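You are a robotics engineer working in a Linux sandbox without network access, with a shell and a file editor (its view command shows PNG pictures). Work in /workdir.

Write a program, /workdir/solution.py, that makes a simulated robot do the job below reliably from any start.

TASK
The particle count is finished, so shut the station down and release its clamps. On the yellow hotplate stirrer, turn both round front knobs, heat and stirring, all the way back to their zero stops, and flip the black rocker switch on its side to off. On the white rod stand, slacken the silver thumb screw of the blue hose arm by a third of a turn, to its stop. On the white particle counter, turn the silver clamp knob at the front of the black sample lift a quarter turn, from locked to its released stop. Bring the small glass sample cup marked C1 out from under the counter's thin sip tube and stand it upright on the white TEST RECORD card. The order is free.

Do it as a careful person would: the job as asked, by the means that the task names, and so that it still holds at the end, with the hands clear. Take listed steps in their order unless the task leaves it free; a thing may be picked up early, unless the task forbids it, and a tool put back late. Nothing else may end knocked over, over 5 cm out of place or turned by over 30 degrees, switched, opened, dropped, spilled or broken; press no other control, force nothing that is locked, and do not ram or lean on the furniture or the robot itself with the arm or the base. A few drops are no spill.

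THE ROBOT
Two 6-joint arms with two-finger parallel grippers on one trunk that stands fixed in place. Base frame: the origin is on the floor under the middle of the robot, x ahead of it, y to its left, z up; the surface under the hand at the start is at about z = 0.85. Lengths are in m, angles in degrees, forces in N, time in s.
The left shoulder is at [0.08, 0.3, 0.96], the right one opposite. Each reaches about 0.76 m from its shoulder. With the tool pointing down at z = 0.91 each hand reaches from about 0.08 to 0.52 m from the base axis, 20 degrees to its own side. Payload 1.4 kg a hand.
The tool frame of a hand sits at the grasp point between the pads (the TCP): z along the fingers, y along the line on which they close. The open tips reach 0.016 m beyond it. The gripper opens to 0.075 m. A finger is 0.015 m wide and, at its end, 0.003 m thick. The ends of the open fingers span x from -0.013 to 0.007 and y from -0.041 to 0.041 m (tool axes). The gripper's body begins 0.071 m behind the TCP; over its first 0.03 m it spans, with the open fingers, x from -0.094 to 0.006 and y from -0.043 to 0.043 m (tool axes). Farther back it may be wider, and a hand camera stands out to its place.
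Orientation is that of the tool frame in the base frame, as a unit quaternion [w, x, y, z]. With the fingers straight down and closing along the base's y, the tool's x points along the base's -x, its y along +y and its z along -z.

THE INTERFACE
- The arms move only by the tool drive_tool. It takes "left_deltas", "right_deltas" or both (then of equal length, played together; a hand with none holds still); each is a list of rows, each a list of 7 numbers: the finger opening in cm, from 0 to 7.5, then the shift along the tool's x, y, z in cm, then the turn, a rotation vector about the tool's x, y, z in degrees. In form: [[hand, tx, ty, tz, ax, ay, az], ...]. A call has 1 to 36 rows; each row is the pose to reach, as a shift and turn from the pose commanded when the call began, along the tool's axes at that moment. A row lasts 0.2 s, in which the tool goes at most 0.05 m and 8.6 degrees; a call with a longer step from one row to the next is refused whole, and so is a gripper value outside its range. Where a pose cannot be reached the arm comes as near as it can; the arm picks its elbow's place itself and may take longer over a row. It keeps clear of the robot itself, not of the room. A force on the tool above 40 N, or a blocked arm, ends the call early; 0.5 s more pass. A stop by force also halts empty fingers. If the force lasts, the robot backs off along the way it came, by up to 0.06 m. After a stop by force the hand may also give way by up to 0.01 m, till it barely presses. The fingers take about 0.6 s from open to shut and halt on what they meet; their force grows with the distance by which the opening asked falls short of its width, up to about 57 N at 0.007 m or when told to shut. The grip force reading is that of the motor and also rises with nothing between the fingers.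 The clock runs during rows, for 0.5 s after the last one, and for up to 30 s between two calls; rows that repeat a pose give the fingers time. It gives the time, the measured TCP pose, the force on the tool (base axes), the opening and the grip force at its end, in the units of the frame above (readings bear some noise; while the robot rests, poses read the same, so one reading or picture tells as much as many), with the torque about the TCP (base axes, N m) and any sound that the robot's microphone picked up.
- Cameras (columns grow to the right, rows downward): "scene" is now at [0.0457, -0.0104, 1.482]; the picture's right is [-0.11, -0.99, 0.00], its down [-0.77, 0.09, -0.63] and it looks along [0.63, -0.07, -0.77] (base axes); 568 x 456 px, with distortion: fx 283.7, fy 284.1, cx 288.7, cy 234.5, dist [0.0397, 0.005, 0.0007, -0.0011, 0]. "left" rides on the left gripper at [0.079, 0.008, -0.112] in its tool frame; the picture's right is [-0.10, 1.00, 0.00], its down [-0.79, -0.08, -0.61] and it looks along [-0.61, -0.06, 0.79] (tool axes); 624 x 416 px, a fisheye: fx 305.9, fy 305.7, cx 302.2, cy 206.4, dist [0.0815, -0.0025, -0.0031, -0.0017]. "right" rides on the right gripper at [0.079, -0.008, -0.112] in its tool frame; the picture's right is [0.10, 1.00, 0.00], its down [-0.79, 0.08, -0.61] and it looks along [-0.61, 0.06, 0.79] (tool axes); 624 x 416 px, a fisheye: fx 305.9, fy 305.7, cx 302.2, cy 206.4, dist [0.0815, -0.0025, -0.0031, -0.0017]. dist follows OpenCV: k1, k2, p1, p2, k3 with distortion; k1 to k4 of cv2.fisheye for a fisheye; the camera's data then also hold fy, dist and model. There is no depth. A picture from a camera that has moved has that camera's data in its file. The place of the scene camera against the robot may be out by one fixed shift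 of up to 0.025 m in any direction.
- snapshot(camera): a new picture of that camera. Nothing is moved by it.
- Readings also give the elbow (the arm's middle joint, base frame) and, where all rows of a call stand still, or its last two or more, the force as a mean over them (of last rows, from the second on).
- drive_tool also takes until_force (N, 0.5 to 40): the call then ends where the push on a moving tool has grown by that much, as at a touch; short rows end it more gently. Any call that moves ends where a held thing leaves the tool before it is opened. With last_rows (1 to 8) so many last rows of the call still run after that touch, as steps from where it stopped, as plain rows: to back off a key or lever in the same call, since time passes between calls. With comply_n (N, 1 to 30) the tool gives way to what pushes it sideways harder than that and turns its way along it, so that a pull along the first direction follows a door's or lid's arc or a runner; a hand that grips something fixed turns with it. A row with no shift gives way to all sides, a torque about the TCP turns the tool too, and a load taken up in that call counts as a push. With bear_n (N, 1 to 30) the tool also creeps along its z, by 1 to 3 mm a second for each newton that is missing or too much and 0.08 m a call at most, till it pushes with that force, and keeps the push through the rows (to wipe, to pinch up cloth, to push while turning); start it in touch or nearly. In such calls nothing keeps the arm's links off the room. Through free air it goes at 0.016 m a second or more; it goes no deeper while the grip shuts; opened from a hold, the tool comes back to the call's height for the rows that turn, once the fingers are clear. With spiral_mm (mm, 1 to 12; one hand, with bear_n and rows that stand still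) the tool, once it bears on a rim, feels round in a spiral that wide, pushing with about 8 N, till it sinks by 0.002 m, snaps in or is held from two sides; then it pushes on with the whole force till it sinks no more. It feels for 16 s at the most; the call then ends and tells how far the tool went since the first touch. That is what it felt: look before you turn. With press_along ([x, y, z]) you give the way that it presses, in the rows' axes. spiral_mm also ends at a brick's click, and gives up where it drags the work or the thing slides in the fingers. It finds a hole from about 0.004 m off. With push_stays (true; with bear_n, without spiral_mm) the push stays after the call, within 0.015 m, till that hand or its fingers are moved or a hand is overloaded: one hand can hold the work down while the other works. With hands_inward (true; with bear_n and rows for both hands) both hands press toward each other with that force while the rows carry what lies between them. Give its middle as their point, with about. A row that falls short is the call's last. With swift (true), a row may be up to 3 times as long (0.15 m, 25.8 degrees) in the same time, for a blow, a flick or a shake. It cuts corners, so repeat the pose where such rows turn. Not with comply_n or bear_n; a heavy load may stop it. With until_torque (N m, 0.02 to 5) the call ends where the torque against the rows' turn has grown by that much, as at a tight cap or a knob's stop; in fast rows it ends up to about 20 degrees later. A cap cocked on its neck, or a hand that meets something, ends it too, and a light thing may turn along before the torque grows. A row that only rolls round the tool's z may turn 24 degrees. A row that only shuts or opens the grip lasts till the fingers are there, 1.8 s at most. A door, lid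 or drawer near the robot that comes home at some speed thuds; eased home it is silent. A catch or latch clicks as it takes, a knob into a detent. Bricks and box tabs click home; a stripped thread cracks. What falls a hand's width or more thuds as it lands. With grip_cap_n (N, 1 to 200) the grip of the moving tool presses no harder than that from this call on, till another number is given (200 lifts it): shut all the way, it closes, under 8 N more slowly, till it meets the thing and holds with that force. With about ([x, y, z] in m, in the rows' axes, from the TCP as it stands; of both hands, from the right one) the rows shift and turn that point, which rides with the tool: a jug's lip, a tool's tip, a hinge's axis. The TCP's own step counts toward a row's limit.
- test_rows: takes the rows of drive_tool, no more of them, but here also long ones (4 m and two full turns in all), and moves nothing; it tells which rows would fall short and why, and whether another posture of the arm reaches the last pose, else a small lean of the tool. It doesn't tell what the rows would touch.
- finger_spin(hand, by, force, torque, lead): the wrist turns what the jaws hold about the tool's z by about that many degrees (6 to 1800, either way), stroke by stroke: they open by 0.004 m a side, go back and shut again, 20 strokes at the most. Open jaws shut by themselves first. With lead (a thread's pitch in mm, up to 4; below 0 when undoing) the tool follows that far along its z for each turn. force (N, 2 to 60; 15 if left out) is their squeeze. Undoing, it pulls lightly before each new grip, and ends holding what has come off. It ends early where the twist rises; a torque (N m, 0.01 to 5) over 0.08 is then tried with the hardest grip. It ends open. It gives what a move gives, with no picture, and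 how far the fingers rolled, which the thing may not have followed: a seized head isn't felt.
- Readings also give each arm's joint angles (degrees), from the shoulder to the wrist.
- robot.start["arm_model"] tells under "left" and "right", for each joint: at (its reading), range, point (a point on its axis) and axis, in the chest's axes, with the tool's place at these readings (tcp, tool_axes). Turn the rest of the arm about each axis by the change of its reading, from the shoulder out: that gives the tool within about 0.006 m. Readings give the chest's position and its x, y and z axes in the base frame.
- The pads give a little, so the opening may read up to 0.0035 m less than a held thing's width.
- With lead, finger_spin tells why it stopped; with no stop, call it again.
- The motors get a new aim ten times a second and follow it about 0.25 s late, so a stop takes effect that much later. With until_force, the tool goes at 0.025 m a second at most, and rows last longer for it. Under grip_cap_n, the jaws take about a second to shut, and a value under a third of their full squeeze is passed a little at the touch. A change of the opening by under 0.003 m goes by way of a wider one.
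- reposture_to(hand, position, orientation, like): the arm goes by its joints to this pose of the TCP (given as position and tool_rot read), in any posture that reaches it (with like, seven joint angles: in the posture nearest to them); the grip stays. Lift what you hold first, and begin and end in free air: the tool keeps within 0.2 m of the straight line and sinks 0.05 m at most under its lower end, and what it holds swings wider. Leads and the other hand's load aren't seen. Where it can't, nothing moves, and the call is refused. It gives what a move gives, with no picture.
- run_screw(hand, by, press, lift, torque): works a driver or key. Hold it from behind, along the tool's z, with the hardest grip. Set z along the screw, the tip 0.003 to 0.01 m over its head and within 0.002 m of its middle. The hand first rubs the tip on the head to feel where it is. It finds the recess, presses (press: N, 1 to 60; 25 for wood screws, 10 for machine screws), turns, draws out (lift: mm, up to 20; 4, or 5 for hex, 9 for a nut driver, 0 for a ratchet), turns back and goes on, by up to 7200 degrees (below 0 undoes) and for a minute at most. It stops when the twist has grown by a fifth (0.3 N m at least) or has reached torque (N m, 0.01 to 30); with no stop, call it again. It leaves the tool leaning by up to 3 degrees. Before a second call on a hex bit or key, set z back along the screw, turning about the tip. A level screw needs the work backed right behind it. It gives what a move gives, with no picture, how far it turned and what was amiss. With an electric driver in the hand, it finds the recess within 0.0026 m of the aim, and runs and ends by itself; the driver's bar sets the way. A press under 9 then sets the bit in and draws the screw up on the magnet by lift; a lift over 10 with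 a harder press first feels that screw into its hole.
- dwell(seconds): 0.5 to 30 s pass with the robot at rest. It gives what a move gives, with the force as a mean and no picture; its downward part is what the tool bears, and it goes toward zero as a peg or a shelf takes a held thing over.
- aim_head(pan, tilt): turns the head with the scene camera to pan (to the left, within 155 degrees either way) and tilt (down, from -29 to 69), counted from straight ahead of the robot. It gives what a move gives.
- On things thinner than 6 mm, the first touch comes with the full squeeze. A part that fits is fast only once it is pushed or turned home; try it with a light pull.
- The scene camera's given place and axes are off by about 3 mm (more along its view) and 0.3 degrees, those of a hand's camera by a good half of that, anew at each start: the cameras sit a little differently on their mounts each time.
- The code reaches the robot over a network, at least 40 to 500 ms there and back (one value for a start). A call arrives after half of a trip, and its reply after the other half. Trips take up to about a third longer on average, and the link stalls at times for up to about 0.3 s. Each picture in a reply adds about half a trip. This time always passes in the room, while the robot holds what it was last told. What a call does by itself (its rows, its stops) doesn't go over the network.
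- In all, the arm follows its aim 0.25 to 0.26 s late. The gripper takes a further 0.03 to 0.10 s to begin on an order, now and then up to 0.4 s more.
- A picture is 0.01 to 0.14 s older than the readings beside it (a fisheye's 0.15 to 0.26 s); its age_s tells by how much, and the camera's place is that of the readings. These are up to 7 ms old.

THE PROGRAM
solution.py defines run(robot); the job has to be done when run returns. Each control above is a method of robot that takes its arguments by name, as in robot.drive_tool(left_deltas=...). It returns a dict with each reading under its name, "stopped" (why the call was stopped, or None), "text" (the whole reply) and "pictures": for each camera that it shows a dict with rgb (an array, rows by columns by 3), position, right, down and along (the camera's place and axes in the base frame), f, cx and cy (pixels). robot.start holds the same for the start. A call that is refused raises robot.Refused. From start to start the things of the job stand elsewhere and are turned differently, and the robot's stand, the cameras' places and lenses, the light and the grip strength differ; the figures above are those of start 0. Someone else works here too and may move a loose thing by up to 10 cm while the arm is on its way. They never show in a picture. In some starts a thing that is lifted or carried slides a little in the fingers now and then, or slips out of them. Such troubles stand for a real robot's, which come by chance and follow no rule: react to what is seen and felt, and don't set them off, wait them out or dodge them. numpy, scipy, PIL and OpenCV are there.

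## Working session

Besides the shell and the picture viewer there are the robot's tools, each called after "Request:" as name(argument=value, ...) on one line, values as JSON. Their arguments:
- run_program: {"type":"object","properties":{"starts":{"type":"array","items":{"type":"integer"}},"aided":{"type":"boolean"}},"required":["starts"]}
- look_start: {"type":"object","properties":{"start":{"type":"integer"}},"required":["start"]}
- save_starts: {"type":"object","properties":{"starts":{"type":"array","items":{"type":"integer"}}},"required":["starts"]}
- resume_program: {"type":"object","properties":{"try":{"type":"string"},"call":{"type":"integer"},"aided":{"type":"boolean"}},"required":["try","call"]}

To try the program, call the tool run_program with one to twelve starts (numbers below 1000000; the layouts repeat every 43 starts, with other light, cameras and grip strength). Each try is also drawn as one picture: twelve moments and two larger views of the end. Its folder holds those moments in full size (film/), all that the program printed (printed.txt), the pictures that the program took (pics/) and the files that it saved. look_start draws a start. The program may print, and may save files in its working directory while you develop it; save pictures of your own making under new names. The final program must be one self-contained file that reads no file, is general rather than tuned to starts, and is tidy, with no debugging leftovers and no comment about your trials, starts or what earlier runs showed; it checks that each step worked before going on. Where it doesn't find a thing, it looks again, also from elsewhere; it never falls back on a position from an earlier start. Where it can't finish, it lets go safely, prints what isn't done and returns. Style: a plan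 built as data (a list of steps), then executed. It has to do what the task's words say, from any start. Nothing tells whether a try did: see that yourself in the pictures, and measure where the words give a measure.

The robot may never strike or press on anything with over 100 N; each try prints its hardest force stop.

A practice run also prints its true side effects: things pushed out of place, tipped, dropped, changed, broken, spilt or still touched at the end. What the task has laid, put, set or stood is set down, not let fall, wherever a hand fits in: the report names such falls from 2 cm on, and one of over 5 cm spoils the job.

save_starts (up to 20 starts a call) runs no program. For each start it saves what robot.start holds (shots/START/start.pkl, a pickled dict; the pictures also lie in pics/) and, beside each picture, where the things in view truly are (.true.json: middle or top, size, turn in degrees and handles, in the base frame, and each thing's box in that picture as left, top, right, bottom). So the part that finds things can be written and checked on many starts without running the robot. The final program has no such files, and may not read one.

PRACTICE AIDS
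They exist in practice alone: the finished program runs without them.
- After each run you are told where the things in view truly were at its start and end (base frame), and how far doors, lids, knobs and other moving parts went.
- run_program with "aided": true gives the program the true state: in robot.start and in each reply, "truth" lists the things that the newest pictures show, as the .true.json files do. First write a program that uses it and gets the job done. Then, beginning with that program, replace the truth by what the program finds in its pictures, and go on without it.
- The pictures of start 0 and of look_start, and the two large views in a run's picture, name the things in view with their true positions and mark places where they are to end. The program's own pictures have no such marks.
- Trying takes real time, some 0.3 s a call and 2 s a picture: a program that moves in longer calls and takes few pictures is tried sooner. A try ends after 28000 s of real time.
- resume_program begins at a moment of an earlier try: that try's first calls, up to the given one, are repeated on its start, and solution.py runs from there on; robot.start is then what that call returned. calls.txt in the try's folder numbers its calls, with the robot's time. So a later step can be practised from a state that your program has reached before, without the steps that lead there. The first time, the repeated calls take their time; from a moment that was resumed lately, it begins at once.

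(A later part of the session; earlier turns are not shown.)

Request:
run_program(starts=[134,130,107,72], aided=true)

```text
start 134: the program ran to its end; ended at 344 s after 185 calls; force stops 0; side effects: none; picture: runs/019_start134/film.png
truly, at the start (base frame, m): heat knob middle [0.648, 0.241, 0.901], turned to 120.0 degrees (shut 0.0, open 270.0); stirring knob middle [0.651, 0.157, 0.901], turned to 135.0 degrees (shut 0.0, open 270.0); arm thumb screw middle [0.755, 0.042, 1.152], turned to 0.0 degrees (shut 0.0, open 120.0); lift clamp knob middle [0.643, -0.344, 0.902], turned to 0.0 degrees (shut 0.0, open 90.0); sample cup middle [0.662, -0.251, 0.892], turned -137.0 degrees; test record card middle [0.567, -0.137, 0.851], turned -174.0 degrees; sample lift middle [0.684, -0.302, 0.884], slid to -0.0 (shut 0.0, open 0.035); control key middle [0.613, -0.492, 0.873], slid to -0.0 (shut 0.0, open 0.003); function key middle [0.616, -0.513, 0.873], slid to -0.0 (shut 0.0, open 0.003); shift key middle [0.633, -0.499, 0.874], slid to -0.0 (shut 0.0, open 0.003); caps lock key middle [0.651, -0.491, 0.876], slid to -0.0 (shut 0.0, open 0.003); system key middle [0.618, -0.532, 0.873], slid to -0.0 (shut 0.0, open 0.003); tab key middle [0.67, -0.487, 0.878], slid to -0.0 (shut 0.0, open 0.003); letter z key middle [0.637, -0.529, 0.874], slid to -0.0 (shut 0.0, open 0.003); alt key middle [0.621, -0.55, 0.873], slid to -0.0 (shut 0.0, open 0.003); letter a key middle [0.654, -0.517, 0.876], slid to -0.0 (shut 0.0, open 0.003)
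truly, at the end (base frame, m): heat knob middle [0.648, 0.241, 0.901], turned to 0.0 degrees (shut 0.0, open 270.0); stirring knob middle [0.651, 0.157, 0.901], turned to 0.1 degrees (shut 0.0, open 270.0); stirrer power switch middle [0.776, 0.311, 0.902], turned to -13.0 degrees (shut -13.0, open 13.0); arm thumb screw middle [0.754, 0.042, 1.084], turned to 120.0 degrees (shut 0.0, open 120.0); lift clamp knob middle [0.643, -0.344, 0.902], turned to 90.0 degrees (shut 0.0, open 90.0); sample cup middle [0.566, -0.136, 0.87], turned -137.0 degrees; test record card middle [0.569, -0.136, 0.851], turned -174.0 degrees; control key middle [0.613, -0.492, 0.873], slid to -0.0 (shut 0.0, open 0.003); function key middle [0.616, -0.513, 0.873], slid to -0.0 (shut 0.0, open 0.003); system key middle [0.618, -0.532, 0.873], slid to -0.0 (shut 0.0, open 0.003); shift key middle [0.633, -0.499, 0.874], slid to -0.0 (shut 0.0, open 0.003); alt key middle [0.621, -0.55, 0.873], slid to -0.0 (shut 0.0, open 0.003); letter z key middle [0.637, -0.529, 0.874], slid to -0.0 (shut 0.0, open 0.003); caps lock key middle [0.651, -0.491, 0.876], slid to -0.0 (shut 0.0, open 0.003)
truly, parts that move: heat knob turns from 0 (shut) to 270 (open) degrees: 120 at the start, -0 to 120 on the way, 0 at the end; stirring knob turns from 0 (shut) to 270 (open) degrees: 135 at the start, -0 to 135 on the way, 0.1 at the end; arm thumb screw turns from 0 (shut) to 120 (open) degrees: 0 at the start, 0 to 120 on the way, 120 at the end; lift clamp knob turns from 0 (shut) to 90 (open) degrees: 0 at the start, 0 to 90 on the way, 90 at the end; sample lift slides from 0 (shut) to 35 (open) mm: -0 at the start, -0 to -0 on the way, -0 at the end; control key slides from 0 (shut) to 3 (open)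 mm: -0 at the start, -0 to -0 on the way, -0 at the end; function key slides from 0 (shut) to 3 (open) mm: -0 at the start, -0 to -0 on the way, -0 at the end; shift key slides from 0 (shut) to 3 (open) mm: -0 at the start, -0 to -0 on the way, -0 at the end

start 130: the program ran to its end; ended at 294 s after 169 calls; force stops 0; side effects: none; picture: runs/019_start130/film.png
truly, at the start (base frame, m): heat knob middle [0.558, -0.499, 0.901], turned to 120.0 degrees (shut 0.0, open 270.0); stirring knob middle [0.501, -0.561, 0.901], turned to 135.0 degrees (shut 0.0, open 270.0); arm thumb screw middle [0.493, -0.717, 1.152], turned to 0.0 degrees (shut 0.0, open 120.0); lift clamp knob middle [0.141, -0.91, 0.902], turned to 0.0 degrees (shut 0.0, open 90.0); sample cup middle [0.209, -0.864, 0.892], turned -146.0 degrees; test record card middle [0.216, -0.66, 0.851], turned -62.0 degrees; sample lift middle [0.199, -0.909, 0.884], slid to -0.0 (shut 0.0, open 0.035); tube stand middle [0.535, -0.815, 1.21], turned -135.0 degrees; control key middle [0.015, -0.993, 0.873], slid to -0.0 (shut 0.0, open 0.003); shift key middle [0.024, -1.012, 0.874], slid to -0.0 (shut 0.0, open 0.003); caps lock key middle [0.042, -1.02, 0.876], slid to -0.0 (shut 0.0, open 0.003); tab key middle [0.059, -1.03, 0.878], slid to -0.0 (shut 0.0, open 0.003); function key middle [0.002, -1.01, 0.873], slid to -0.0 (shut 0.0, open 0.003); grave key middle [0.076, -1.038, 0.88], slid to -0.0 (shut 0.0, open 0.003); system key middle [-0.01, -1.025, 0.873], slid to -0.0 (shut 0.0, open 0.003); letter a key middle [0.026, -1.041, 0.876], slid to -0.0 (shut 0.0, open 0.003)
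truly, at the end (base frame, m): heat knob middle [0.558, -0.499, 0.901], turned to 0.1 degrees (shut 0.0, open 270.0); stirring knob middle [0.501, -0.561, 0.901], turned to 0.0 degrees (shut 0.0, open 270.0); arm thumb screw middle [0.493, -0.716, 1.084], turned to 120.0 degrees (shut 0.0, open 120.0); lift clamp knob middle [0.141, -0.91, 0.902], turned to 90.0 degrees (shut 0.0, open 90.0); sample cup middle [0.218, -0.659, 0.87], turned -146.0 degrees; test record card middle [0.217, -0.662, 0.851], turned -62.0 degrees; blue hose arm middle [0.538, -0.715, 1.097], turned to 0.0 degrees (shut 0.0, open 110.0)
truly, parts that move: heat knob turns from 0 (shut) to 270 (open) degrees: 120 at the start, -0 to 120 on the way, 0.1 at the end; stirring knob turns from 0 (shut) to 270 (open) degrees: 135 at the start, -0 to 135 on the way, 0 at the end; arm thumb screw turns from 0 (shut) to 120 (open) degrees: 0 at the start, 0 to 120 on the way, 120 at the end; lift clamp knob turns from 0 (shut) to 90 (open) degrees: 0 at the start, 0 to 90 on the way, 90 at the end; sample lift slides from 0 (shut) to 35 (open) mm: -0 at the start, -0 to -0 on the way, -0 at the end; control key slides from 0 (shut) to 3 (open) mm: -0 at the start, -0 to -0 on the way, -0 at the end; shift key slides from 0 (shut) to 3 (open) mm: -0 at the start, -0 to -0 on the way, -0 at the end; caps lock key slides from 0 (shut) to 3 (open) mm: -0 at the start, -0 to -0 on the way, -0 at the end

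start 107: the program ran to its end; ended at 429 s after 230 calls; force stops 0; side effects: none; picture: runs/019_start107/film.png
truly, at the start (base frame, m): heat knob middle [0.648, 0.191, 0.901], turned to 120.0 degrees (shut 0.0, open 270.0); stirring knob middle [0.651, 0.107, 0.901], turned to 135.0 degrees (shut 0.0, open 270.0); arm thumb screw middle [0.755, -0.008, 1.152], turned to 0.0 degrees (shut 0.0, open 120.0); lift clamp knob middle [0.643, -0.394, 0.902], turned to 0.0 degrees (shut 0.0, open 90.0); sample cup middle [0.66, -0.334, 0.892], turned 77.0 degrees; test record card middle [0.589, -0.132, 0.851], turned 37.0 degrees; sample lift middle [0.684, -0.352, 0.884], slid to -0.0 (shut 0.0, open 0.035); control key middle [0.613, -0.542, 0.873], slid to -0.0 (shut 0.0, open 0.003); function key middle [0.616, -0.563, 0.873], slid to -0.0 (shut 0.0, open 0.003); shift key middle [0.633, -0.549, 0.874], slid to -0.0 (shut 0.0, open 0.003); caps lock key middle [0.651, -0.541, 0.876], slid to -0.0 (shut 0.0, open 0.003); system key middle [0.618, -0.582, 0.873], slid to -0.0 (shut 0.0, open 0.003); tab key middle [0.67, -0.537, 0.878], slid to -0.0 (shut 0.0, open 0.003); letter z key middle [0.637, -0.579, 0.874], slid to -0.0 (shut 0.0, open 0.003); grave key middle [0.688, -0.53, 0.88], slid to -0.0 (shut 0.0, open 0.003); letter a key middle [0.654, -0.567, 0.876], slid to -0.0 (shut 0.0, open 0.003)
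truly, at the end (base frame, m): heat knob middle [0.648, 0.191, 0.901], turned to 0.0 degrees (shut 0.0, open 270.0); stirring knob middle [0.651, 0.107, 0.901], turned to 0.0 degrees (shut 0.0, open 270.0); stirrer power switch middle [0.776, 0.261, 0.902], turned to -7.6 degrees (shut -13.0, open 13.0); arm thumb screw middle [0.755, -0.007, 1.083], turned to 119.9 degrees (shut 0.0, open 120.0); lift clamp knob middle [0.643, -0.394, 0.902], turned to 90.0 degrees (shut 0.0, open 90.0); sample cup middle [0.586, -0.13, 0.87], turned 77.0 degrees; test record card middle [0.591, -0.131, 0.851], turned 37.0 degrees; control key middle [0.613, -0.542, 0.873], slid to -0.0 (shut 0.0, open 0.003); function key middle [0.616, -0.563, 0.873], slid to -0.0 (shut 0.0, open 0.003)
truly, parts that move: heat knob turns from 0 (shut) to 270 (open) degrees: 120 at the start, -0 to 120 on the way, 0 at the end; stirring knob turns from 0 (shut) to 270 (open) degrees: 135 at the start, -0 to 135.1 on the way, 0 at the end; arm thumb screw turns from 0 (shut) to 120 (open) degrees: 0 at the start, 0 to 120 on the way, 119.9 at the end; lift clamp knob turns from 0 (shut) to 90 (open) degrees: 0 at the start, 0 to 90 on the way, 90 at the end; sample lift slides from 0 (shut) to 35 (open) mm: -0 at the start, -0 to 0.1 on the way, -0 at the end; control key slides from 0 (shut) to 3 (open) mm: -0 at the start, -0 to -0 on the way, -0 at the end; function key slides from 0 (shut) to 3 (open) mm: -0 at the start, -0 to -0 on the way, -0 at the end; shift key slides from 0 (shut) to 3 (open) mm: -0 at the start, -0 to -0 on the way, -0 at the end

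start 72: the program ran to its end; ended at 374 s after 209 calls; force stops 0; side effects: none; picture: runs/019_start72/film.png
truly, at the start (base frame, m): heat knob middle [0.548, 0.441, 0.901], turned to 120.0 degrees (shut 0.0, open 270.0); stirring knob middle [0.551, 0.357, 0.901], turned to 135.0 degrees (shut 0.0, open 270.0); arm thumb screw middle [0.655, 0.242, 1.152], turned to 0.0 degrees (shut 0.0, open 120.0); lift clamp knob middle [0.543, -0.144, 0.902], turned to 0.0 degrees (shut 0.0, open 90.0); sample cup middle [0.593, -0.083, 0.892], turned 90.0 degrees; test record card middle [0.395, 0.16, 0.851], turned 89.0 degrees; control key middle [0.513, -0.292, 0.873], slid to -0.0 (shut 0.0, open 0.003); function key middle [0.516, -0.313, 0.873], slid to -0.0 (shut 0.0, open 0.003); system key middle [0.518, -0.332, 0.873], slid to -0.0 (shut 0.0, open 0.003); caps lock key middle [0.551, -0.291, 0.876], slid to -0.0 (shut 0.0, open 0.003); tab key middle [0.57, -0.287, 0.878], slid to -0.0 (shut 0.0, open 0.003); space key middle [0.529, -0.414, 0.873], slid to -0.0 (shut 0.0, open 0.003); letter q key middle [0.573, -0.31, 0.878], slid to -0.0 (shut 0.0, open 0.003); letter w key middle [0.575, -0.329, 0.878], slid to -0.0 (shut 0.0, open 0.003); grave key middle [0.588, -0.28, 0.88], slid to -0.0 (shut 0.0, open 0.003); one key middle [0.59, -0.298, 0.88], slid to -0.0 (shut 0.0, open 0.003)
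truly, at the end (base frame, m): heat knob middle [0.548, 0.441, 0.901], turned to 0.0 degrees (shut 0.0, open 270.0); stirring knob middle [0.551, 0.357, 0.901], turned to 0.0 degrees (shut 0.0, open 270.0); arm thumb screw middle [0.656, 0.242, 1.083], turned to 119.9 degrees (shut 0.0, open 120.0); lift clamp knob middle [0.543, -0.144, 0.902], turned to 90.0 degrees (shut 0.0, open 90.0); sample cup middle [0.398, 0.159, 0.87], turned 90.0 degrees; test record card middle [0.399, 0.159, 0.851], turned 89.0 degrees; alt key middle [0.521, -0.35, 0.873], slid to -0.0 (shut 0.0, open 0.003); system key middle [0.518, -0.332, 0.873], slid to -0.0 (shut 0.0, open 0.003); function key middle [0.516, -0.313, 0.873], slid to -0.0 (shut 0.0, open 0.003); control key middle [0.513, -0.292, 0.873], slid to -0.0 (shut 0.0, open 0.003); space key middle [0.529, -0.414, 0.873], slid to -0.0 (shut 0.0, open 0.003); letter x key middle [0.539, -0.348, 0.874], slid to -0.0 (shut 0.0, open 0.003); letter z key middle [0.537, -0.329, 0.874], slid to -0.0 (shut 0.0, open 0.003); letter c key middle [0.542, -0.367, 0.874], slid to -0.0 (shut 0.0, open 0.003); letter v key middle [0.544, -0.386, 0.874], slid to -0.0 (shut 0.0, open 0.003); shift key middle [0.533, -0.299, 0.874], slid to -0.0 (shut 0.0, open 0.003)
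truly, parts that move: heat knob turns from 0 (shut) to 270 (open) degrees: 120 at the start, -0 to 120 on the way, 0 at the end; stirring knob turns from 0 (shut) to 270 (open) degrees: 135 at the start, -0 to 135 on the way, 0 at the end; arm thumb screw turns from 0 (shut) to 120 (open) degrees: 0 at the start, 0 to 120 on the way, 119.9 at the end; lift clamp knob turns from 0 (shut) to 90 (open) degrees: 0 at the start, 0 to 90 on the way, 90 at the end; control key slides from 0 (shut) to 3 (open) mm: -0 at the start, -0 to -0 on the way, -0 at the end; function key slides from 0 (shut) to 3 (open) mm: -0 at the start, -0 to -0 on the way, -0 at the end; system key slides from 0 (shut) to 3 (open) mm: -0 at the start, -0 to -0 on the way, -0 at the end; caps lock key slides from 0 (shut) to 3 (open) mm: -0 at the start, -0 to -0 on the way, -0 at the end
```

```bash
cd /workdir && python dev/sm.py runs/019_*
```

```text
== runs/019_start107 switch [(15, 13.0), (57, -7.0)]
   
   9 TROUBLE the pointer of the heat knob cannot be made out @ zero_knob>inspect>pointer>pointer_angle
   12:ptr 120.5; 25: heat 134.6 F; 28:ptr -1.1; 31:ptr 134.5; 47: stirring 148.3 F; 50:ptr 1.3; [53 hotplate BAD 0.26] 59:press T; 62:lit F; 81: thumb screw 19.4 F; 124: thumb screw 29.7 F; 140: thumb screw 84.6 T; [150 card BAD 0.09] 150:on F [ -63.6 -201.5 24.1]; 150:haul r card; 189:on T [-3.6 3.9 1. ]; 202: clamp 85.6 F; 205:star 86.3; 218: clamp 24.3 F; 221:star 89.8; 227:on T [-2.6 5.4 1.3];
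   worst settle lags [(6.1, 38), (4.7, 40), (3.2, 161)] trims [2, 2, 2, 2]
== runs/019_start130 switch [(12, 13.0), (51, -8.3)]
   [6 counter BAD 0.16] 9:ptr 119.8; 22: heat 132.8 T; 25:ptr -2.3; 28:ptr 132.7; 41: stirring 146.0 T; 44:ptr 0.8; [47 hotplate BAD 0.35] 53:press T; 56:lit F; 97: thumb screw 133.0 T; [106 card BAD 0.07] 106:on F [ 178.6 -102. 24.5]; 106:haul r card; 142:on T [-1.5 1.5 0.8]; 157: clamp 104.7 F; 160:star 89.9; 166:on T [-1.3 3.3 1.1];
   worst settle lags [(3.9, 117), (3.6, 146), (3.1, 149)] trims [2, 1, 1]
== runs/019_start134 switch [(12, 13.0), (53, -7.6), (54, -13.0)]
   9:ptr 122.2; 22: heat 135.7 T; 25:ptr -1.9; 28:ptr 133.6; 43: stirring 147.3 T; 46:ptr 1.7; [49 hotplate BAD 0.11] 55:press T; 58:lit F; 97: thumb screw 132.1 T; [107 card BAD 0.11] 107:on F [-81.1 124.1 24.9]; 107:haul r card; 142:on T [2.4 0.2 0.4]; 155: clamp 85.2 F; 158:star 87.6; 173: clamp 23.6 T; 176:star 90.4; 182:on T [ 2.1 -2.2 0.7];
   worst settle lags [(5.3, 32), (3.9, 118), (3.8, 65)] trims [2, 1, 1, 1]
== runs/019_start72 switch [(12, 13.0), (52, -13.0)]
   9:ptr 120.4; 23: heat 133.3 T; 26:ptr -1.2; 29:ptr 132.4; 42: stirring 146.5 F; 45:ptr 1.3; [48 hotplate BAD 0.03] 54:press T; 57:lit F; 95: thumb screw 132.6 T; [104 card BAD 0.10] 104:on F [-240.1 -201.7 23.2]; 104:haul l detour; 127:on F [-204.4 -163.5 22.5]; 127:haul l card; 163:on T [-2. 0.1 1.3]; 180: clamp 84.9 F; 183:star 85.5; 196: clamp 23.3 T; 199:star 90.3; 206:on T [-1.7 -0.3 1.2];
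   worst settle lags [(3.3, 171), (3.0, 140), (2.6, 17)] trims [2, 1, 1, 1]
```

```bash
cd /workdir && wc -l src/*.py && cat src/c_things.py && cat src/e_hand.py
```

```text
   99 src/a_geom.py
  129 src/b_arm.py
   87 src/c_things.py
  290 src/d1_fit.py
  129 src/d2_models.py
  131 src/d3_belief.py
   69 src/d4_read.py
  201 src/e_hand.py
  239 src/f_plans.py
  132 src/g_cell.py
  258 src/h_steps.py
   43 src/z_run.py
 1807 total
# ---------------------------------------------------------------- the things
# Each thing has a frame on the bench, with x from its front to its back. The
# hotplate's lies between its knobs, the stand's under its thumb screw (and it
# sinks with the hose arm), the counter's under the column of the sample lift.

PANEL = shift(0, 0, 0.043) @ turn(Y, -27.3)
# The rear half of the rocker switch, and the way that the rocker faces once it is off.
SWITCH_BUTTON, ROCKER_FACING = np.array([0.1355, 0.106, 0.052]), turn(Z, -13)[:3, 1]
CUP_RADIUS, CUP_HEIGHT = 0.0285, 0.036
CARD_HALF, CARD_THICKNESS = np.array([0.0635, 0.038]), 0.002
PLATFORM = box("platform", (-0.033, 0.021), (0.030, 0.140), (0, 0.024), 0.015)
PLATFORM_Z = 0.024
SCREW_Z, HOSE_ARM_DROP = 0.302, 0.068


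@dataclass
class Dial:
    """A round control. Its frame lies where it is gripped, with z along its axis, inward."""
    name: str
    device: str
    frame: np.ndarray
    width: float
    travel: float
    squeeze: float
    leans: tuple


KNOB_LEANS = (0, -10, 10, -20, 20, -30, -38)
HEAT_KNOB = Dial("heat knob", "hotplate", PANEL @ shift(0, 0.042, 0.012) @ turn(Y, 180),
                 width=0.0345, travel=270, squeeze=20, leans=KNOB_LEANS)
STIR_KNOB = Dial("stirring knob", "hotplate", PANEL @ shift(0, -0.042, 0.012) @ turn(Y, 180),
                 width=0.0345, travel=270, squeeze=20, leans=KNOB_LEANS)
THUMB_SCREW = Dial("thumb screw", "stand", shift(-0.015, 0, SCREW_Z) @ aim(0),
                   width=0.0247, travel=120, squeeze=28, leans=KNOB_LEANS)
CLAMP_KNOB = Dial("clamp knob", "counter", shift(-0.044, 0, 0.052) @ aim(0),
                  width=0.04, travel=90, squeeze=20, leans=(22, 26, 30, 34, 38, 44))

BENCH = box("bench", (-2, 2), (-2, 2), (0, BENCH_Z))
TRUNK = box("trunk", (-0.1, 0.06), (-0.1, 0.1), (0, 1.6), 0.04)
STAND_FOOT = box("foot", (-0.0375, 0.2075), (-0.115, 0.035), (0, 0.024))
SOLIDS = {
    "hotplate": [
        box("panel", (-0.032, 0.07), (-0.102, 0.102), (-0.02, 0), frame=PANEL),
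        box("housing", (0.055, 0.33), (-0.102, 0.102), (0, 0.068)),
        box("plate", (0.1, 0.3), (-0.093, 0.093), (0, 0.1)),
        post("beaker", 0.174, 0.009, (0.1, 0.26), 0.058),
        post("heat knob", 0, 0.042, (0, 0.018), 0.0172, PANEL),
        post("stirring knob", 0, -0.042, (0, 0.018), 0.0172, PANEL)],
    "stand": [
        post("rod", 0.011, -0.02, (0, 0.8), 0.007),
        box("boss", (0, 0.024), (-0.033, 0.015), (0.291, 0.319)),
        box("hose", (0.006, 0.03), (0.015, 0.16), (0.295, 0.35)),
        post("thumb screw", 0, 0, (-0.004, 0.004), 0.0124, THUMB_SCREW.frame)],
    "counter": [
        PLATFORM,
        post("column", 0.007, 0, (0, 0.3), 0.0186),
        box("head", (-0.015, 0.385), (-0.039, 0.196), (0.282, 0.445)),
        box("body", (0.1, 0.385), (-0.039, 0.196), (0, 0.3)),
        box("body", (0.04, 0.2), (-0.039, 0.086), (0, 0.3)),
        post("tube", -0.007, 0.1, (0.067, 0.13), 0.002),
        box("tube", (-0.005, 0.002), (0.075, 0.099), (0.13, 0.2), 0.002),
        box("tube", (-0.003, 0.005), (0.056, 0.08), (0.2, 0.3), 0.002),
        box("keyboard", (-0.15, 0.04), (-0.57, -0.104), (0, 0.037)),
        box("monitor", (0.08, 0.3), (-0.75, -0.19), (0, 0.45)),
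        post("clamp knob", 0, 0, (-0.007, 0.007), 0.0205, CLAMP_KNOB.frame)],
    "cup": [post("cup", 0, 0, (0, CUP_HEIGHT), CUP_RADIUS)],
    "card": [],
}


@dataclass
class Sight:
    """How to look at a thing: the fingers aim at `point` from `back` away, pitched down so far."""
    point: tuple
    pitch: float
    back: float


SIGHTS = {
    "hotplate": Sight((0.01, 0, 0.05), pitch=66, back=0.115),
    "stand": Sight((-0.015, 0.02, SCREW_Z), pitch=12, back=0.12),
    "counter": Sight((-0.035, 0.04, 0.05), pitch=45, back=0.11),
    "cup": Sight((0, 0, 0.03), pitch=52, back=0.12),
    "card": Sight((0, 0, 0), pitch=80, back=0.11),
}


# ---------------------------------------------------------------- moving an arm

FOLDED = np.array([[-30.0, 125.0, 60.0], [-10.0, 100.0, 60.0], [-30.0, 105.0, 30.0]])
ROWS_PER_CALL = 32
MOST_NUDGES = 10


def drag(q):
    """Friction leaves each joint this many degrees behind its command, in the way it last moved.
    The shoulder's grows with the weight that it holds out."""
    slants = np.radians(np.cumsum(q[..., 1:4], -1) - [0, FOREARM_BEND, 0])
    load = np.maximum(np.sin(slants) @ [0.43, 0.28, 0.13], 0.3)
    return np.array([0.22, 0.15, 0.42, 0.25, 0.2, 0.15]) + load[..., None] * np.eye(6)[1]


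def joint_line(start, end, step):
    count = int(np.abs(end - start).max() / step) + 1
    return start + np.linspace(0, 1, count + 1)[:, None] * (end - start)


def find_route(arm, start, end, opening, solids, wanted_gap):
    """Postures between which straight joint moves keep the arm clear; None if there are none."""
    gaps = np.minimum(wanted_gap, arm.clearance([start, end], opening, solids) - 0.003)

    def retreats(q):
        poses = [shift(0, 0, up) @ drawn_back(arm.tool(q), back)
                 for up, back in ((0, 0.06), (0.06, 0), (0.06, 0.08), (0.14, 0.08))]
        found = np.r_[arm.joints(poses), [[q[0], *fold, 0, q[5] * k] for fold in FOLDED for k in (1, 0)]]
        return [q] + list(found[joint_room(found) > 0])

    def clear(a, b):
        line = joint_line(a, b, 3.0)
        from_ends = [np.abs(line - q).max(1) for q in (start, end)]
        need = np.min([gap + 0.0006 * np.maximum(far - 6, 0) for gap, far in zip(gaps, from_ends)], axis=0)
        return (arm.clearance(line, opening, solids) >= np.minimum(need, wanted_gap)).all()

    outs = [q for q in retreats(start) if clear(start, q)]
    ins = [q for q in retreats(end) if clear(q, end)]
    routes = [np.array([start, a, b, end]) for a in outs for b in ins]
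    for route in sorted(routes, key=lambda r: np.linalg.norm(np.diff(r, axis=0), axis=1).sum()):
        if clear(route[1], route[2]):
            return [b for a, b in zip(route, route[1:]) if np.any(a != b)]


class Hand:
    """One arm. Poses are those believed true; postures are joint angles as the motors have them.

    `target` is the posture in which the arm is expected to rest under the present command.
    """

    def __init__(self, cell, side):
        self.cell, self.side = cell, side
        self.motors = Arm(side)
        self.target = self.joints
        self.way = np.zeros(6)
        self.grip = FULL_OPENING
        self.has_seen = set()

    def read(self, name):
        return self.cell.reading[f"{self.side}_{name}"]

    @property
    def arm(self):
        return self.cell.belief.arm(self.side)

    @property
    def reported(self):
        w, x, y, z = self.read("tool_rot")
        return shift(self.read("position")) @ turn(Rotation.from_quat([x, y, z, w]).as_rotvec(degrees=True))

    @property
    def joints(self):
        return self.motors.joints(self.reported)

    @property
    def pose(self):
        return self.arm.tool(self.joints)

    @property
    def aim(self):
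        return self.arm.tool(self.target)

    @property
    def lag(self):
        """Where the tool is, seen from where it is aimed (base axes)."""
        return self.pose[:3, 3] - self.aim[:3, 3]

    def holds(self, width):
        return abs(self.read("opening") - width) < 0.006

    def command(self, postures, **options):
        """One call that takes the motors' command from the first posture through the others."""
        poses = self.motors.tool(postures)
        steps = inverse(poses[0]) @ poses[1:]
        rows = np.c_[np.full(len(steps), 100 * self.grip), 100 * steps[:, :3, 3], rotvec(steps)]
        self.cell.call("drive_tool", **{f"{self.side}_deltas": rows.tolist()}, **options)
        if self.cell.reading["stopped"]:
            self.target, self.way = self.joints, np.zeros(6)
            raise Trouble(f"the {self.side} arm stopped: {self.cell.reading['stopped']}")

    def move(self, postures, **options):
        """Drive through postures, leading each joint by its friction."""
        for first in range(0, len(postures), ROWS_PER_CALL):
            q = np.array([self.target, *postures[first:first + ROWS_PER_CALL]])
            ways = [self.way]
            for step in np.diff(q, axis=0):
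                ways.append(np.clip(ways[-1] + step / 0.12, -1, 1))
            self.command(q + drag(q) * ways, **options)
            self.target, self.way = q[-1], ways[-1]

    def glide(self, T, step=0.015):
        self.move(self.arm.joints([*between(self.aim, T, step), T]))

    def trim(self, point, tolerance):
        """Nudge the tool to a point. The nudges are damped, since joints that work against
        each other at full stretch would throw it up or down by their friction."""
        tolerance *= max(60 / self.joints[2], 1)
        for count in range(MOST_NUDGES):
            q = self.target = self.joints
            here = self.pose[:3, 3]
            levers = (self.arm.tool(q + 0.01 * np.eye(6))[:, :3, 3] - here) / 0.01
            nudge = levers @ np.linalg.solve(levers.T @ levers + 0.004 ** 2 * np.eye(3), point - here)
            if np.linalg.norm(nudge @ levers) < tolerance * (1 + count / MOST_NUDGES):
                break
            self.command(q + np.outer([0, 0.5, 1], nudge))
            self.way = np.clip(self.way + (q + nudge - self.joints) / drag(q), -1, 1)
            self.target = self.joints
        if np.linalg.norm(point - self.pose[:3, 3]) > tolerance + 0.005:
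            raise Trouble(f"the {self.side} arm does not get to its place")

    def settle(self, T, step=0.015, tolerance=0.0014):
        """Go to T in free air, and take out what the soft joints leave over."""
        self.target = self.joints
        self.glide(T, step)
        self.trim(T[:3, 3], tolerance)

    def travel(self, end):
        """Go to a posture round everything that is known; by a wide berth until the hand's
        camera has shown where the hand truly is."""
        q = self.target = self.joints
        for gap in (0.03, 0.015) if self.has_seen else (0.06, 0.04):
            route = find_route(self.arm, q, end, self.grip, self.cell.solids(), gap)
            if route is not None:
                break
        else:
            raise Trouble(f"there is no clear way for the {self.side} arm")
        postures = []
        for stop in route:
            line = joint_line(q, stop, 0.5)
            steps = inverse(self.motors.tool(line[:-1])) @ self.motors.tool(line[1:])
            rows = np.cumsum(np.maximum(np.linalg.norm(steps[:, :3, 3], axis=1) / 0.028,
                                        np.linalg.norm(rotvec(steps), axis=1) / 5.3))
            marks = np.linspace(0, rows[-1], int(rows[-1]) + 2)[1:-1]
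            postures += [*line[1:][np.searchsorted(rows, marks)], stop, stop]
            q = stop
        self.move(postures)
        self.target = self.joints

    def go_to(self, T):
        self.travel(self.arm.joints(T))

    def park(self, outward=25.0):
        posture = np.array([outward if self.side == "left" else -outward, -48, 128, 50, 0, 0])
        if np.abs(self.joints - posture).max() > 5:
            self.travel(posture)

    def squeeze(self, force):
        self.grip = 0.0
        self.move([self.target] * 6, grip_cap_n=force)

    def lower_until_it_rests(self, expected_z, step=0.003):
        """Lower what the hand holds until it stops following; the tool should be at about
        `expected_z` then."""
        while self.aim[2, 3] > expected_z - 0.03:
            before = self.pose[2, 3]
            self.glide(shift(0, 0, -step) @ self.aim)
            stalled = before - self.pose[2, 3] < 0.4 * step
            if stalled and (self.pose[2, 3] < expected_z + 0.003 or self.lag[2] > 0.006):
                return
        raise Trouble("what the hand holds finds no rest")

    def relax(self):
        """Bring the command to where the arm is, so that it strains neither way."""
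        with suppress(Trouble):
            self.command(np.linspace(self.target + drag(self.target) * self.way, self.joints, 5))
        self.target, self.way = self.joints, np.zeros(6)

    def let_go(self, widest):
        """Take the load off the arm, open the fingers and draw straight back."""
        self.relax()
        self.grip = min(widest, self.read("opening") + 0.024)
        for _ in range(4):
            with suppress(Trouble):
                self.move([self.target] * 3)
            if self.read("opening") > self.grip - 0.004:
                break
        self.target = self.joints
        postures = self.arm.joints(between(self.aim, drawn_back(self.aim, 0.07), 0.012))
        self.move(postures[np.minimum.accumulate(joint_room(postures)) > -2])
```

```bash
cd /workdir && cat src/f_plans.py
```

```text
# ---------------------------------------------------------------- choosing grasps

FINGER_GAP = 0.011
BRUSH = 0.002
NEAR, FAR = 0.03, 0.08


def strain(q):
    """The cost of postures near a joint limit, or so stretched that the tool is hard to place."""
    room = joint_room(q)
    cost = 0.6 * np.maximum(12 - room, 0) + 0.03 * np.maximum(55 - q[..., 2], 0) ** 2
    return np.where(room > 0, cost, np.inf)


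def tightness(gap, least=0.0):
    """The cost of passing a solid so closely."""
    return np.where(gap > least, 3000 * np.maximum(0.007 - gap, 0), np.inf)


def rate(arm, stages, opening, solids):
    """For moves given by their tool poses at some stages: the worst strain and the least clearance."""
    strains, gaps = np.zeros(len(stages[0])), np.full(len(stages[0]), AMPLE_GAP)
    for poses in stages:
        alive = np.flatnonzero(np.isfinite(strains) & (gaps > -2 * BRUSH))
        if len(alive):
            q = arm.joints(poses[alive])
            strains[alive] = np.maximum(strains[alive], strain(q))
            q, alive = q[np.isfinite(strains[alive])], alive[np.isfinite(strains[alive])]
        if len(alive):
            gaps[alive] = np.minimum(gaps[alive], arm.clearance(q, opening, solids))
    return strains, gaps


def cost_of(arm, stages, opening, solids, least_gap=0.0):
    strains, gaps = rate(arm, stages, opening, solids)
    return strains + tightness(gaps, least_gap)


def way_in(poses):
    """The stages of a straight way in along the fingers."""
    return [drawn_back(poses, back) for back in (0, NEAR / 2, NEAR, FAR)]


@dataclass
class Stroke:
    """One grip on a dial: the tool's pose in the dial's frame, and how far it can turn."""
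    hand: Hand
    grasp: np.ndarray
    degrees: float


def plan_stroke(cell, hands, dial, wanted, sink):
    """The best grip for turning a dial anticlockwise by up to `wanted` degrees and then
    lowering it by `sink`."""
    rolls = np.arange(180, -180, -5)
    grips = [(lean, tilt, short) for lean in dial.leans
             for tilt, short in ((0, 0.007), (0, 0.0105), (7, 0.009), (-7, 0.009))]
    solids = cell.solids(without=dial.name)
    best, best_cost = None, np.inf
    for hand, (lean, tilt, short) in product(hands, grips):
        style = 0.25 * abs(lean) + abs(tilt) + 1500 * (short - 0.007) + 2 * (hand is not cell.working)
        if style > best_cost:
            continue
        grasps = turn(Z, rolls) @ turn(Y, lean) @ turn(X, tilt) @ shift(0, 0, -short)
        poses = cell.pose(dial.device) @ dial.frame @ grasps
        turning = cost_of(hand.arm, [poses], dial.width, solids)
        if np.isinf(turning).all():
            continue
        entering = leaving = cost_of(hand.arm, way_in(poses), dial.width + 2 * FINGER_GAP, solids)
        if sink:
            leaving = np.maximum(entering, cost_of(hand.arm, way_in(shift(0, 0, -sink) @ poses), 0, []))
        for count in range(int(np.ceil(wanted / 5)), 1, -1):
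            costs = np.max([np.roll(turning, -k) for k in range(count + 1)], axis=0)
            costs += np.maximum(entering, np.roll(leaving, -count)) + style + 0.02 * np.abs(rolls - 2.5 * count)
            if 5 * count < wanted:
                costs += 15 + 0.45 * (wanted - 5 * count)
            first = np.argmin(costs)
            if costs[first] < best_cost:
                best, best_cost = Stroke(hand, grasps[first], min(5 * count, wanted)), costs[first]
    if best is None:
        raise Trouble(f"the {dial.name} is out of reach")
    return best


PRESS_GAP, PRESS_DEPTH = 0.014, 0.016
SWITCH_STANDOFF = np.array([-0.055, 0.04, 0.025])


@dataclass
class Press:
    """The tool's pose on the hotplate with the shut fingertips on the switch."""
    hand: Hand
    touch: np.ndarray


def swing(arm, hotplate, distance):
    """The turn of the whole arm about its base that takes the fingers so far out from the switch.
    Unlike a straight move, it keeps their height."""
    lever = np.cross(Z, carry(hotplate, SWITCH_BUTTON) - arm.base[:3, 3]) @ hotplate[:3, 1]
    return arm.base @ turn(Z, np.degrees(distance / lever)) @ inverse(arm.base)


def finger_corners(section):
    """The corners of a section of the shut fingers."""
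    z, back, front, thickness = FINGER[section]
    return np.array(list(product((back, front), (-thickness, thickness), [z])))


def plan_press(cell, hands):
    """The best pose for the press. The fingers must slant enough to leave the rocker's
    front half room to come out."""
    pitch, yaw, roll = grid(np.arange(5, 61, 5), np.arange(-60, -12, 2.5), np.arange(-100, 101, 20))
    turns = aim(pitch, yaw, roll)
    tip, flank = ((carry(turns, finger_corners(section)) @ ROCKER_FACING).min(1) for section in (0, 3))
    slant = np.degrees(np.arcsin((flank - tip) / (FINGER[0][0] - FINGER[3][0]) / 1.25))
    inward = unit((-ROCKER_FACING @ turns[:, :3, :3])[:, :2])
    contact = np.c_[np.clip(0.009 * inward, *finger_corners(0)[[0, -1], :2]), np.full(len(turns), TIP_Z)]
    touches = (shift(SWITCH_BUTTON) @ turns @ shift(-contact))[slant > -5]
    style = (0.4 * np.maximum(10 - slant, 0) ** 2 + 0.1 * np.hypot(pitch - 30, yaw + 45))[slant > -5]
    pose, choices = cell.pose("hotplate"), []
    for hand in hands:
        stages = [T @ touches for T in (shift(-0.012 * Z) @ pose, swing(hand.arm, pose, PRESS_GAP) @ pose,
                                        pose @ shift(SWITCH_STANDOFF))]
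        strains, gaps = rate(hand.arm, stages, 0, cell.solids())
        costs = style + strains + tightness(gaps + 0.004, 0.004)
        choices.append((costs.min(), Press(hand, touches[np.argmin(costs)])))
    cost, press = min(choices, key=lambda choice: choice[0])
    if np.isinf(cost):
        raise Trouble("the switch is out of reach")
    return press


LIFT_OFF = 0.002
# The cup goes low, but high enough to clear the card even if it slides down in the fingers.
CARRY_HEIGHT = PLATFORM_Z + LIFT_OFF
PLATFORM_FRONT = np.array([-0.03, 0.099])


@dataclass
class Haul:
    """A move of the cup: the tool's pose on the cup, and where the cup is to stand."""
    hand: Hand
    grasp: np.ndarray
    opening: float
    goal: np.ndarray
    to_card: bool


def on_platform(cell, cup):
    """Whether the cup stands on the lift's platform, or hangs over it."""
    foot = np.r_[cup[:2, 3], BENCH_Z + PLATFORM_Z / 2]
    return PLATFORM.placed(cell.pose("counter")).distance(foot) < 0


def card_middle(cell):
    return cell.pose("card")[:3, 3] + CARD_THICKNESS * Z


def plan_haul(cell, hands):
    """The best way to take the cup to the card, or first to a spot where it is easier to grip."""
    pitch, yaw, short, height = grid([22, 26, 30, 34, 38, 42, 48, 56, 68], np.arange(-78, 79, 6),
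                                     [0.002, 0.007, 0.011], [0.024, 0.02])
    grasps = turn(Z, yaw) @ shift(-short[:, None] * X + height[:, None] * Z) @ aim(pitch)
    style = 0.15 * np.abs(pitch - 48) + 40000 * short ** 2 + 250 * (0.024 - height)
    counter, cup, card = cell.pose("counter"), cell.pose("cup"), card_middle(cell)
    choices = []
    for hand, opening in product(hands, (FULL_OPENING, 0.069, 0.064)):
        costs = (cost_of(hand.arm, way_in(cup @ grasps), opening, cell.solids(without="cup"), -BRUSH)
                 + style + 100 * (FULL_OPENING - opening) + tightness(opening / 2 - CUP_RADIUS) / 2
                 + 0.05 * np.abs(hand.arm.joints(cup @ grasps)[:, 4]))
        choices += [(costs[k], hand, grasps[k], opening) for k in np.flatnonzero(np.isfinite(costs))]
    choices = sorted(choices, key=lambda choice: choice[0])[:150]
    goals = [(0, card)]
    front = carry(counter, [*PLATFORM_FRONT, PLATFORM_Z])
    if on_platform(cell, cup) and np.linalg.norm(front - cup[:3, 3]) > 0.015:
        goals.append((10, front))
    goals += [(40 + 40 * part, np.r_[(card + part * (cup[:3, 3] - card))[:2], BENCH_Z]) for part in (0.25, 0.5)]
    best, best_cost = None, np.inf
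    for detour, goal in goals:
        for cost, hand, grasp, opening in choices:
            if cost + detour > best_cost:
                break
            extra, _ = plan_way(cell, hand, cup, grasp, goal)
            if cost + detour + extra < best_cost:
                best, best_cost = Haul(hand, grasp, opening, goal, goal is card), cost + detour + extra
    if best is None:
        raise Trouble("the cup cannot be taken to the card")
    return best


def plan_way(cell, hand, cup, grasp, goal):
    """Cost and cup poses of a low, upright carry to `goal`; no poses where there is no way."""
    arm, solids, counter = hand.arm, cell.solids(without="cup"), cell.pose("counter")
    way, end = [shift(0, 0, LIFT_OFF) @ cup], shift(goal - cup[:3, 3]) @ cup
    if on_platform(cell, end):
        way += [shift(0, 0, LIFT_OFF) @ end, end]
        return (0.0, way) if way_is_clear(arm, way, grasp, solids) else (np.inf, [])
    if on_platform(cell, cup):
        out = carry(inverse(counter), cup[:3, 3])[0] + 0.05 + CUP_RADIUS + 0.014
        way.append(shift(-out * counter[:3, 0]) @ way[0])
    else:
        way = [shift(0, 0, BENCH_Z + CARRY_HEIGHT - cup[2, 3]) @ cup]
    twists = np.arange(-120, 121, 10)
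    ends = end @ turn(Z, twists)
    costs = 0.05 * np.abs(twists) + cost_of(
        arm, [ends @ grasp, drawn_back(ends @ grasp, 0.06)], FULL_OPENING, solids)
    for k in [k for k in np.argsort(costs)[:3] if np.isfinite(costs[k])]:
        above = shift(0, 0, BENCH_Z + CARRY_HEIGHT - goal[2]) @ ends[k]
        if way_is_clear(arm, way + [above], grasp, solids):
            return costs[k], way + [above, ends[k]]
    return np.inf, []


def way_is_clear(arm, way, grasp, solids):
    cups = np.concatenate([between(a, b, 0.015) for a, b in zip(way, way[1:])])
    if np.isinf(cost_of(arm, [cups @ grasp], 2 * CUP_RADIUS, solids, -2 * BRUSH)).any():
        return False
    skin = carry(cups, np.r_[ring(CUP_RADIUS, 0.005)[::10], ring(CUP_RADIUS, 0.03)[::10]])
    return all(solid.distance(skin).min() > 0 for solid in solids)


def plan_views(cell, hand, pose, sight):
    """Tool poses from which the hand camera sees a thing well, each with its cost."""
    pitch, yaw, roll, back = grid(
        sight.pitch + np.array([0, 12, -12, 24, -24]), np.arange(-60, 61, 15),
        [0, 25, -25], sight.back + np.array([0, 0.04, 0.08, -0.03]))
    poses = pose @ shift(sight.point) @ aim(pitch, yaw, roll) @ shift(-back[:, None] * Z)
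    strains, gap = rate(hand.arm, [poses], FULL_OPENING, cell.solids())
    wanted_gap = 0.04 if hand.has_seen else 0.065
    costs = (0.5 * np.abs(pitch - sight.pitch) + 0.35 * np.abs(yaw) + 0.3 * np.abs(roll) + strains
             + 200 * np.abs(back - sight.back) + 1500 * np.maximum(wanted_gap - gap, 0))
    views = []
    for k in np.argsort(costs):
        if len(views) < 4 and np.isfinite(costs[k]) and gap[k] > 0.65 * wanted_gap and all(
                np.linalg.norm(rotvec(inverse(T) @ poses[k])) > 20 for _, T in views):
            views.append((costs[k], poses[k]))
    return views
```

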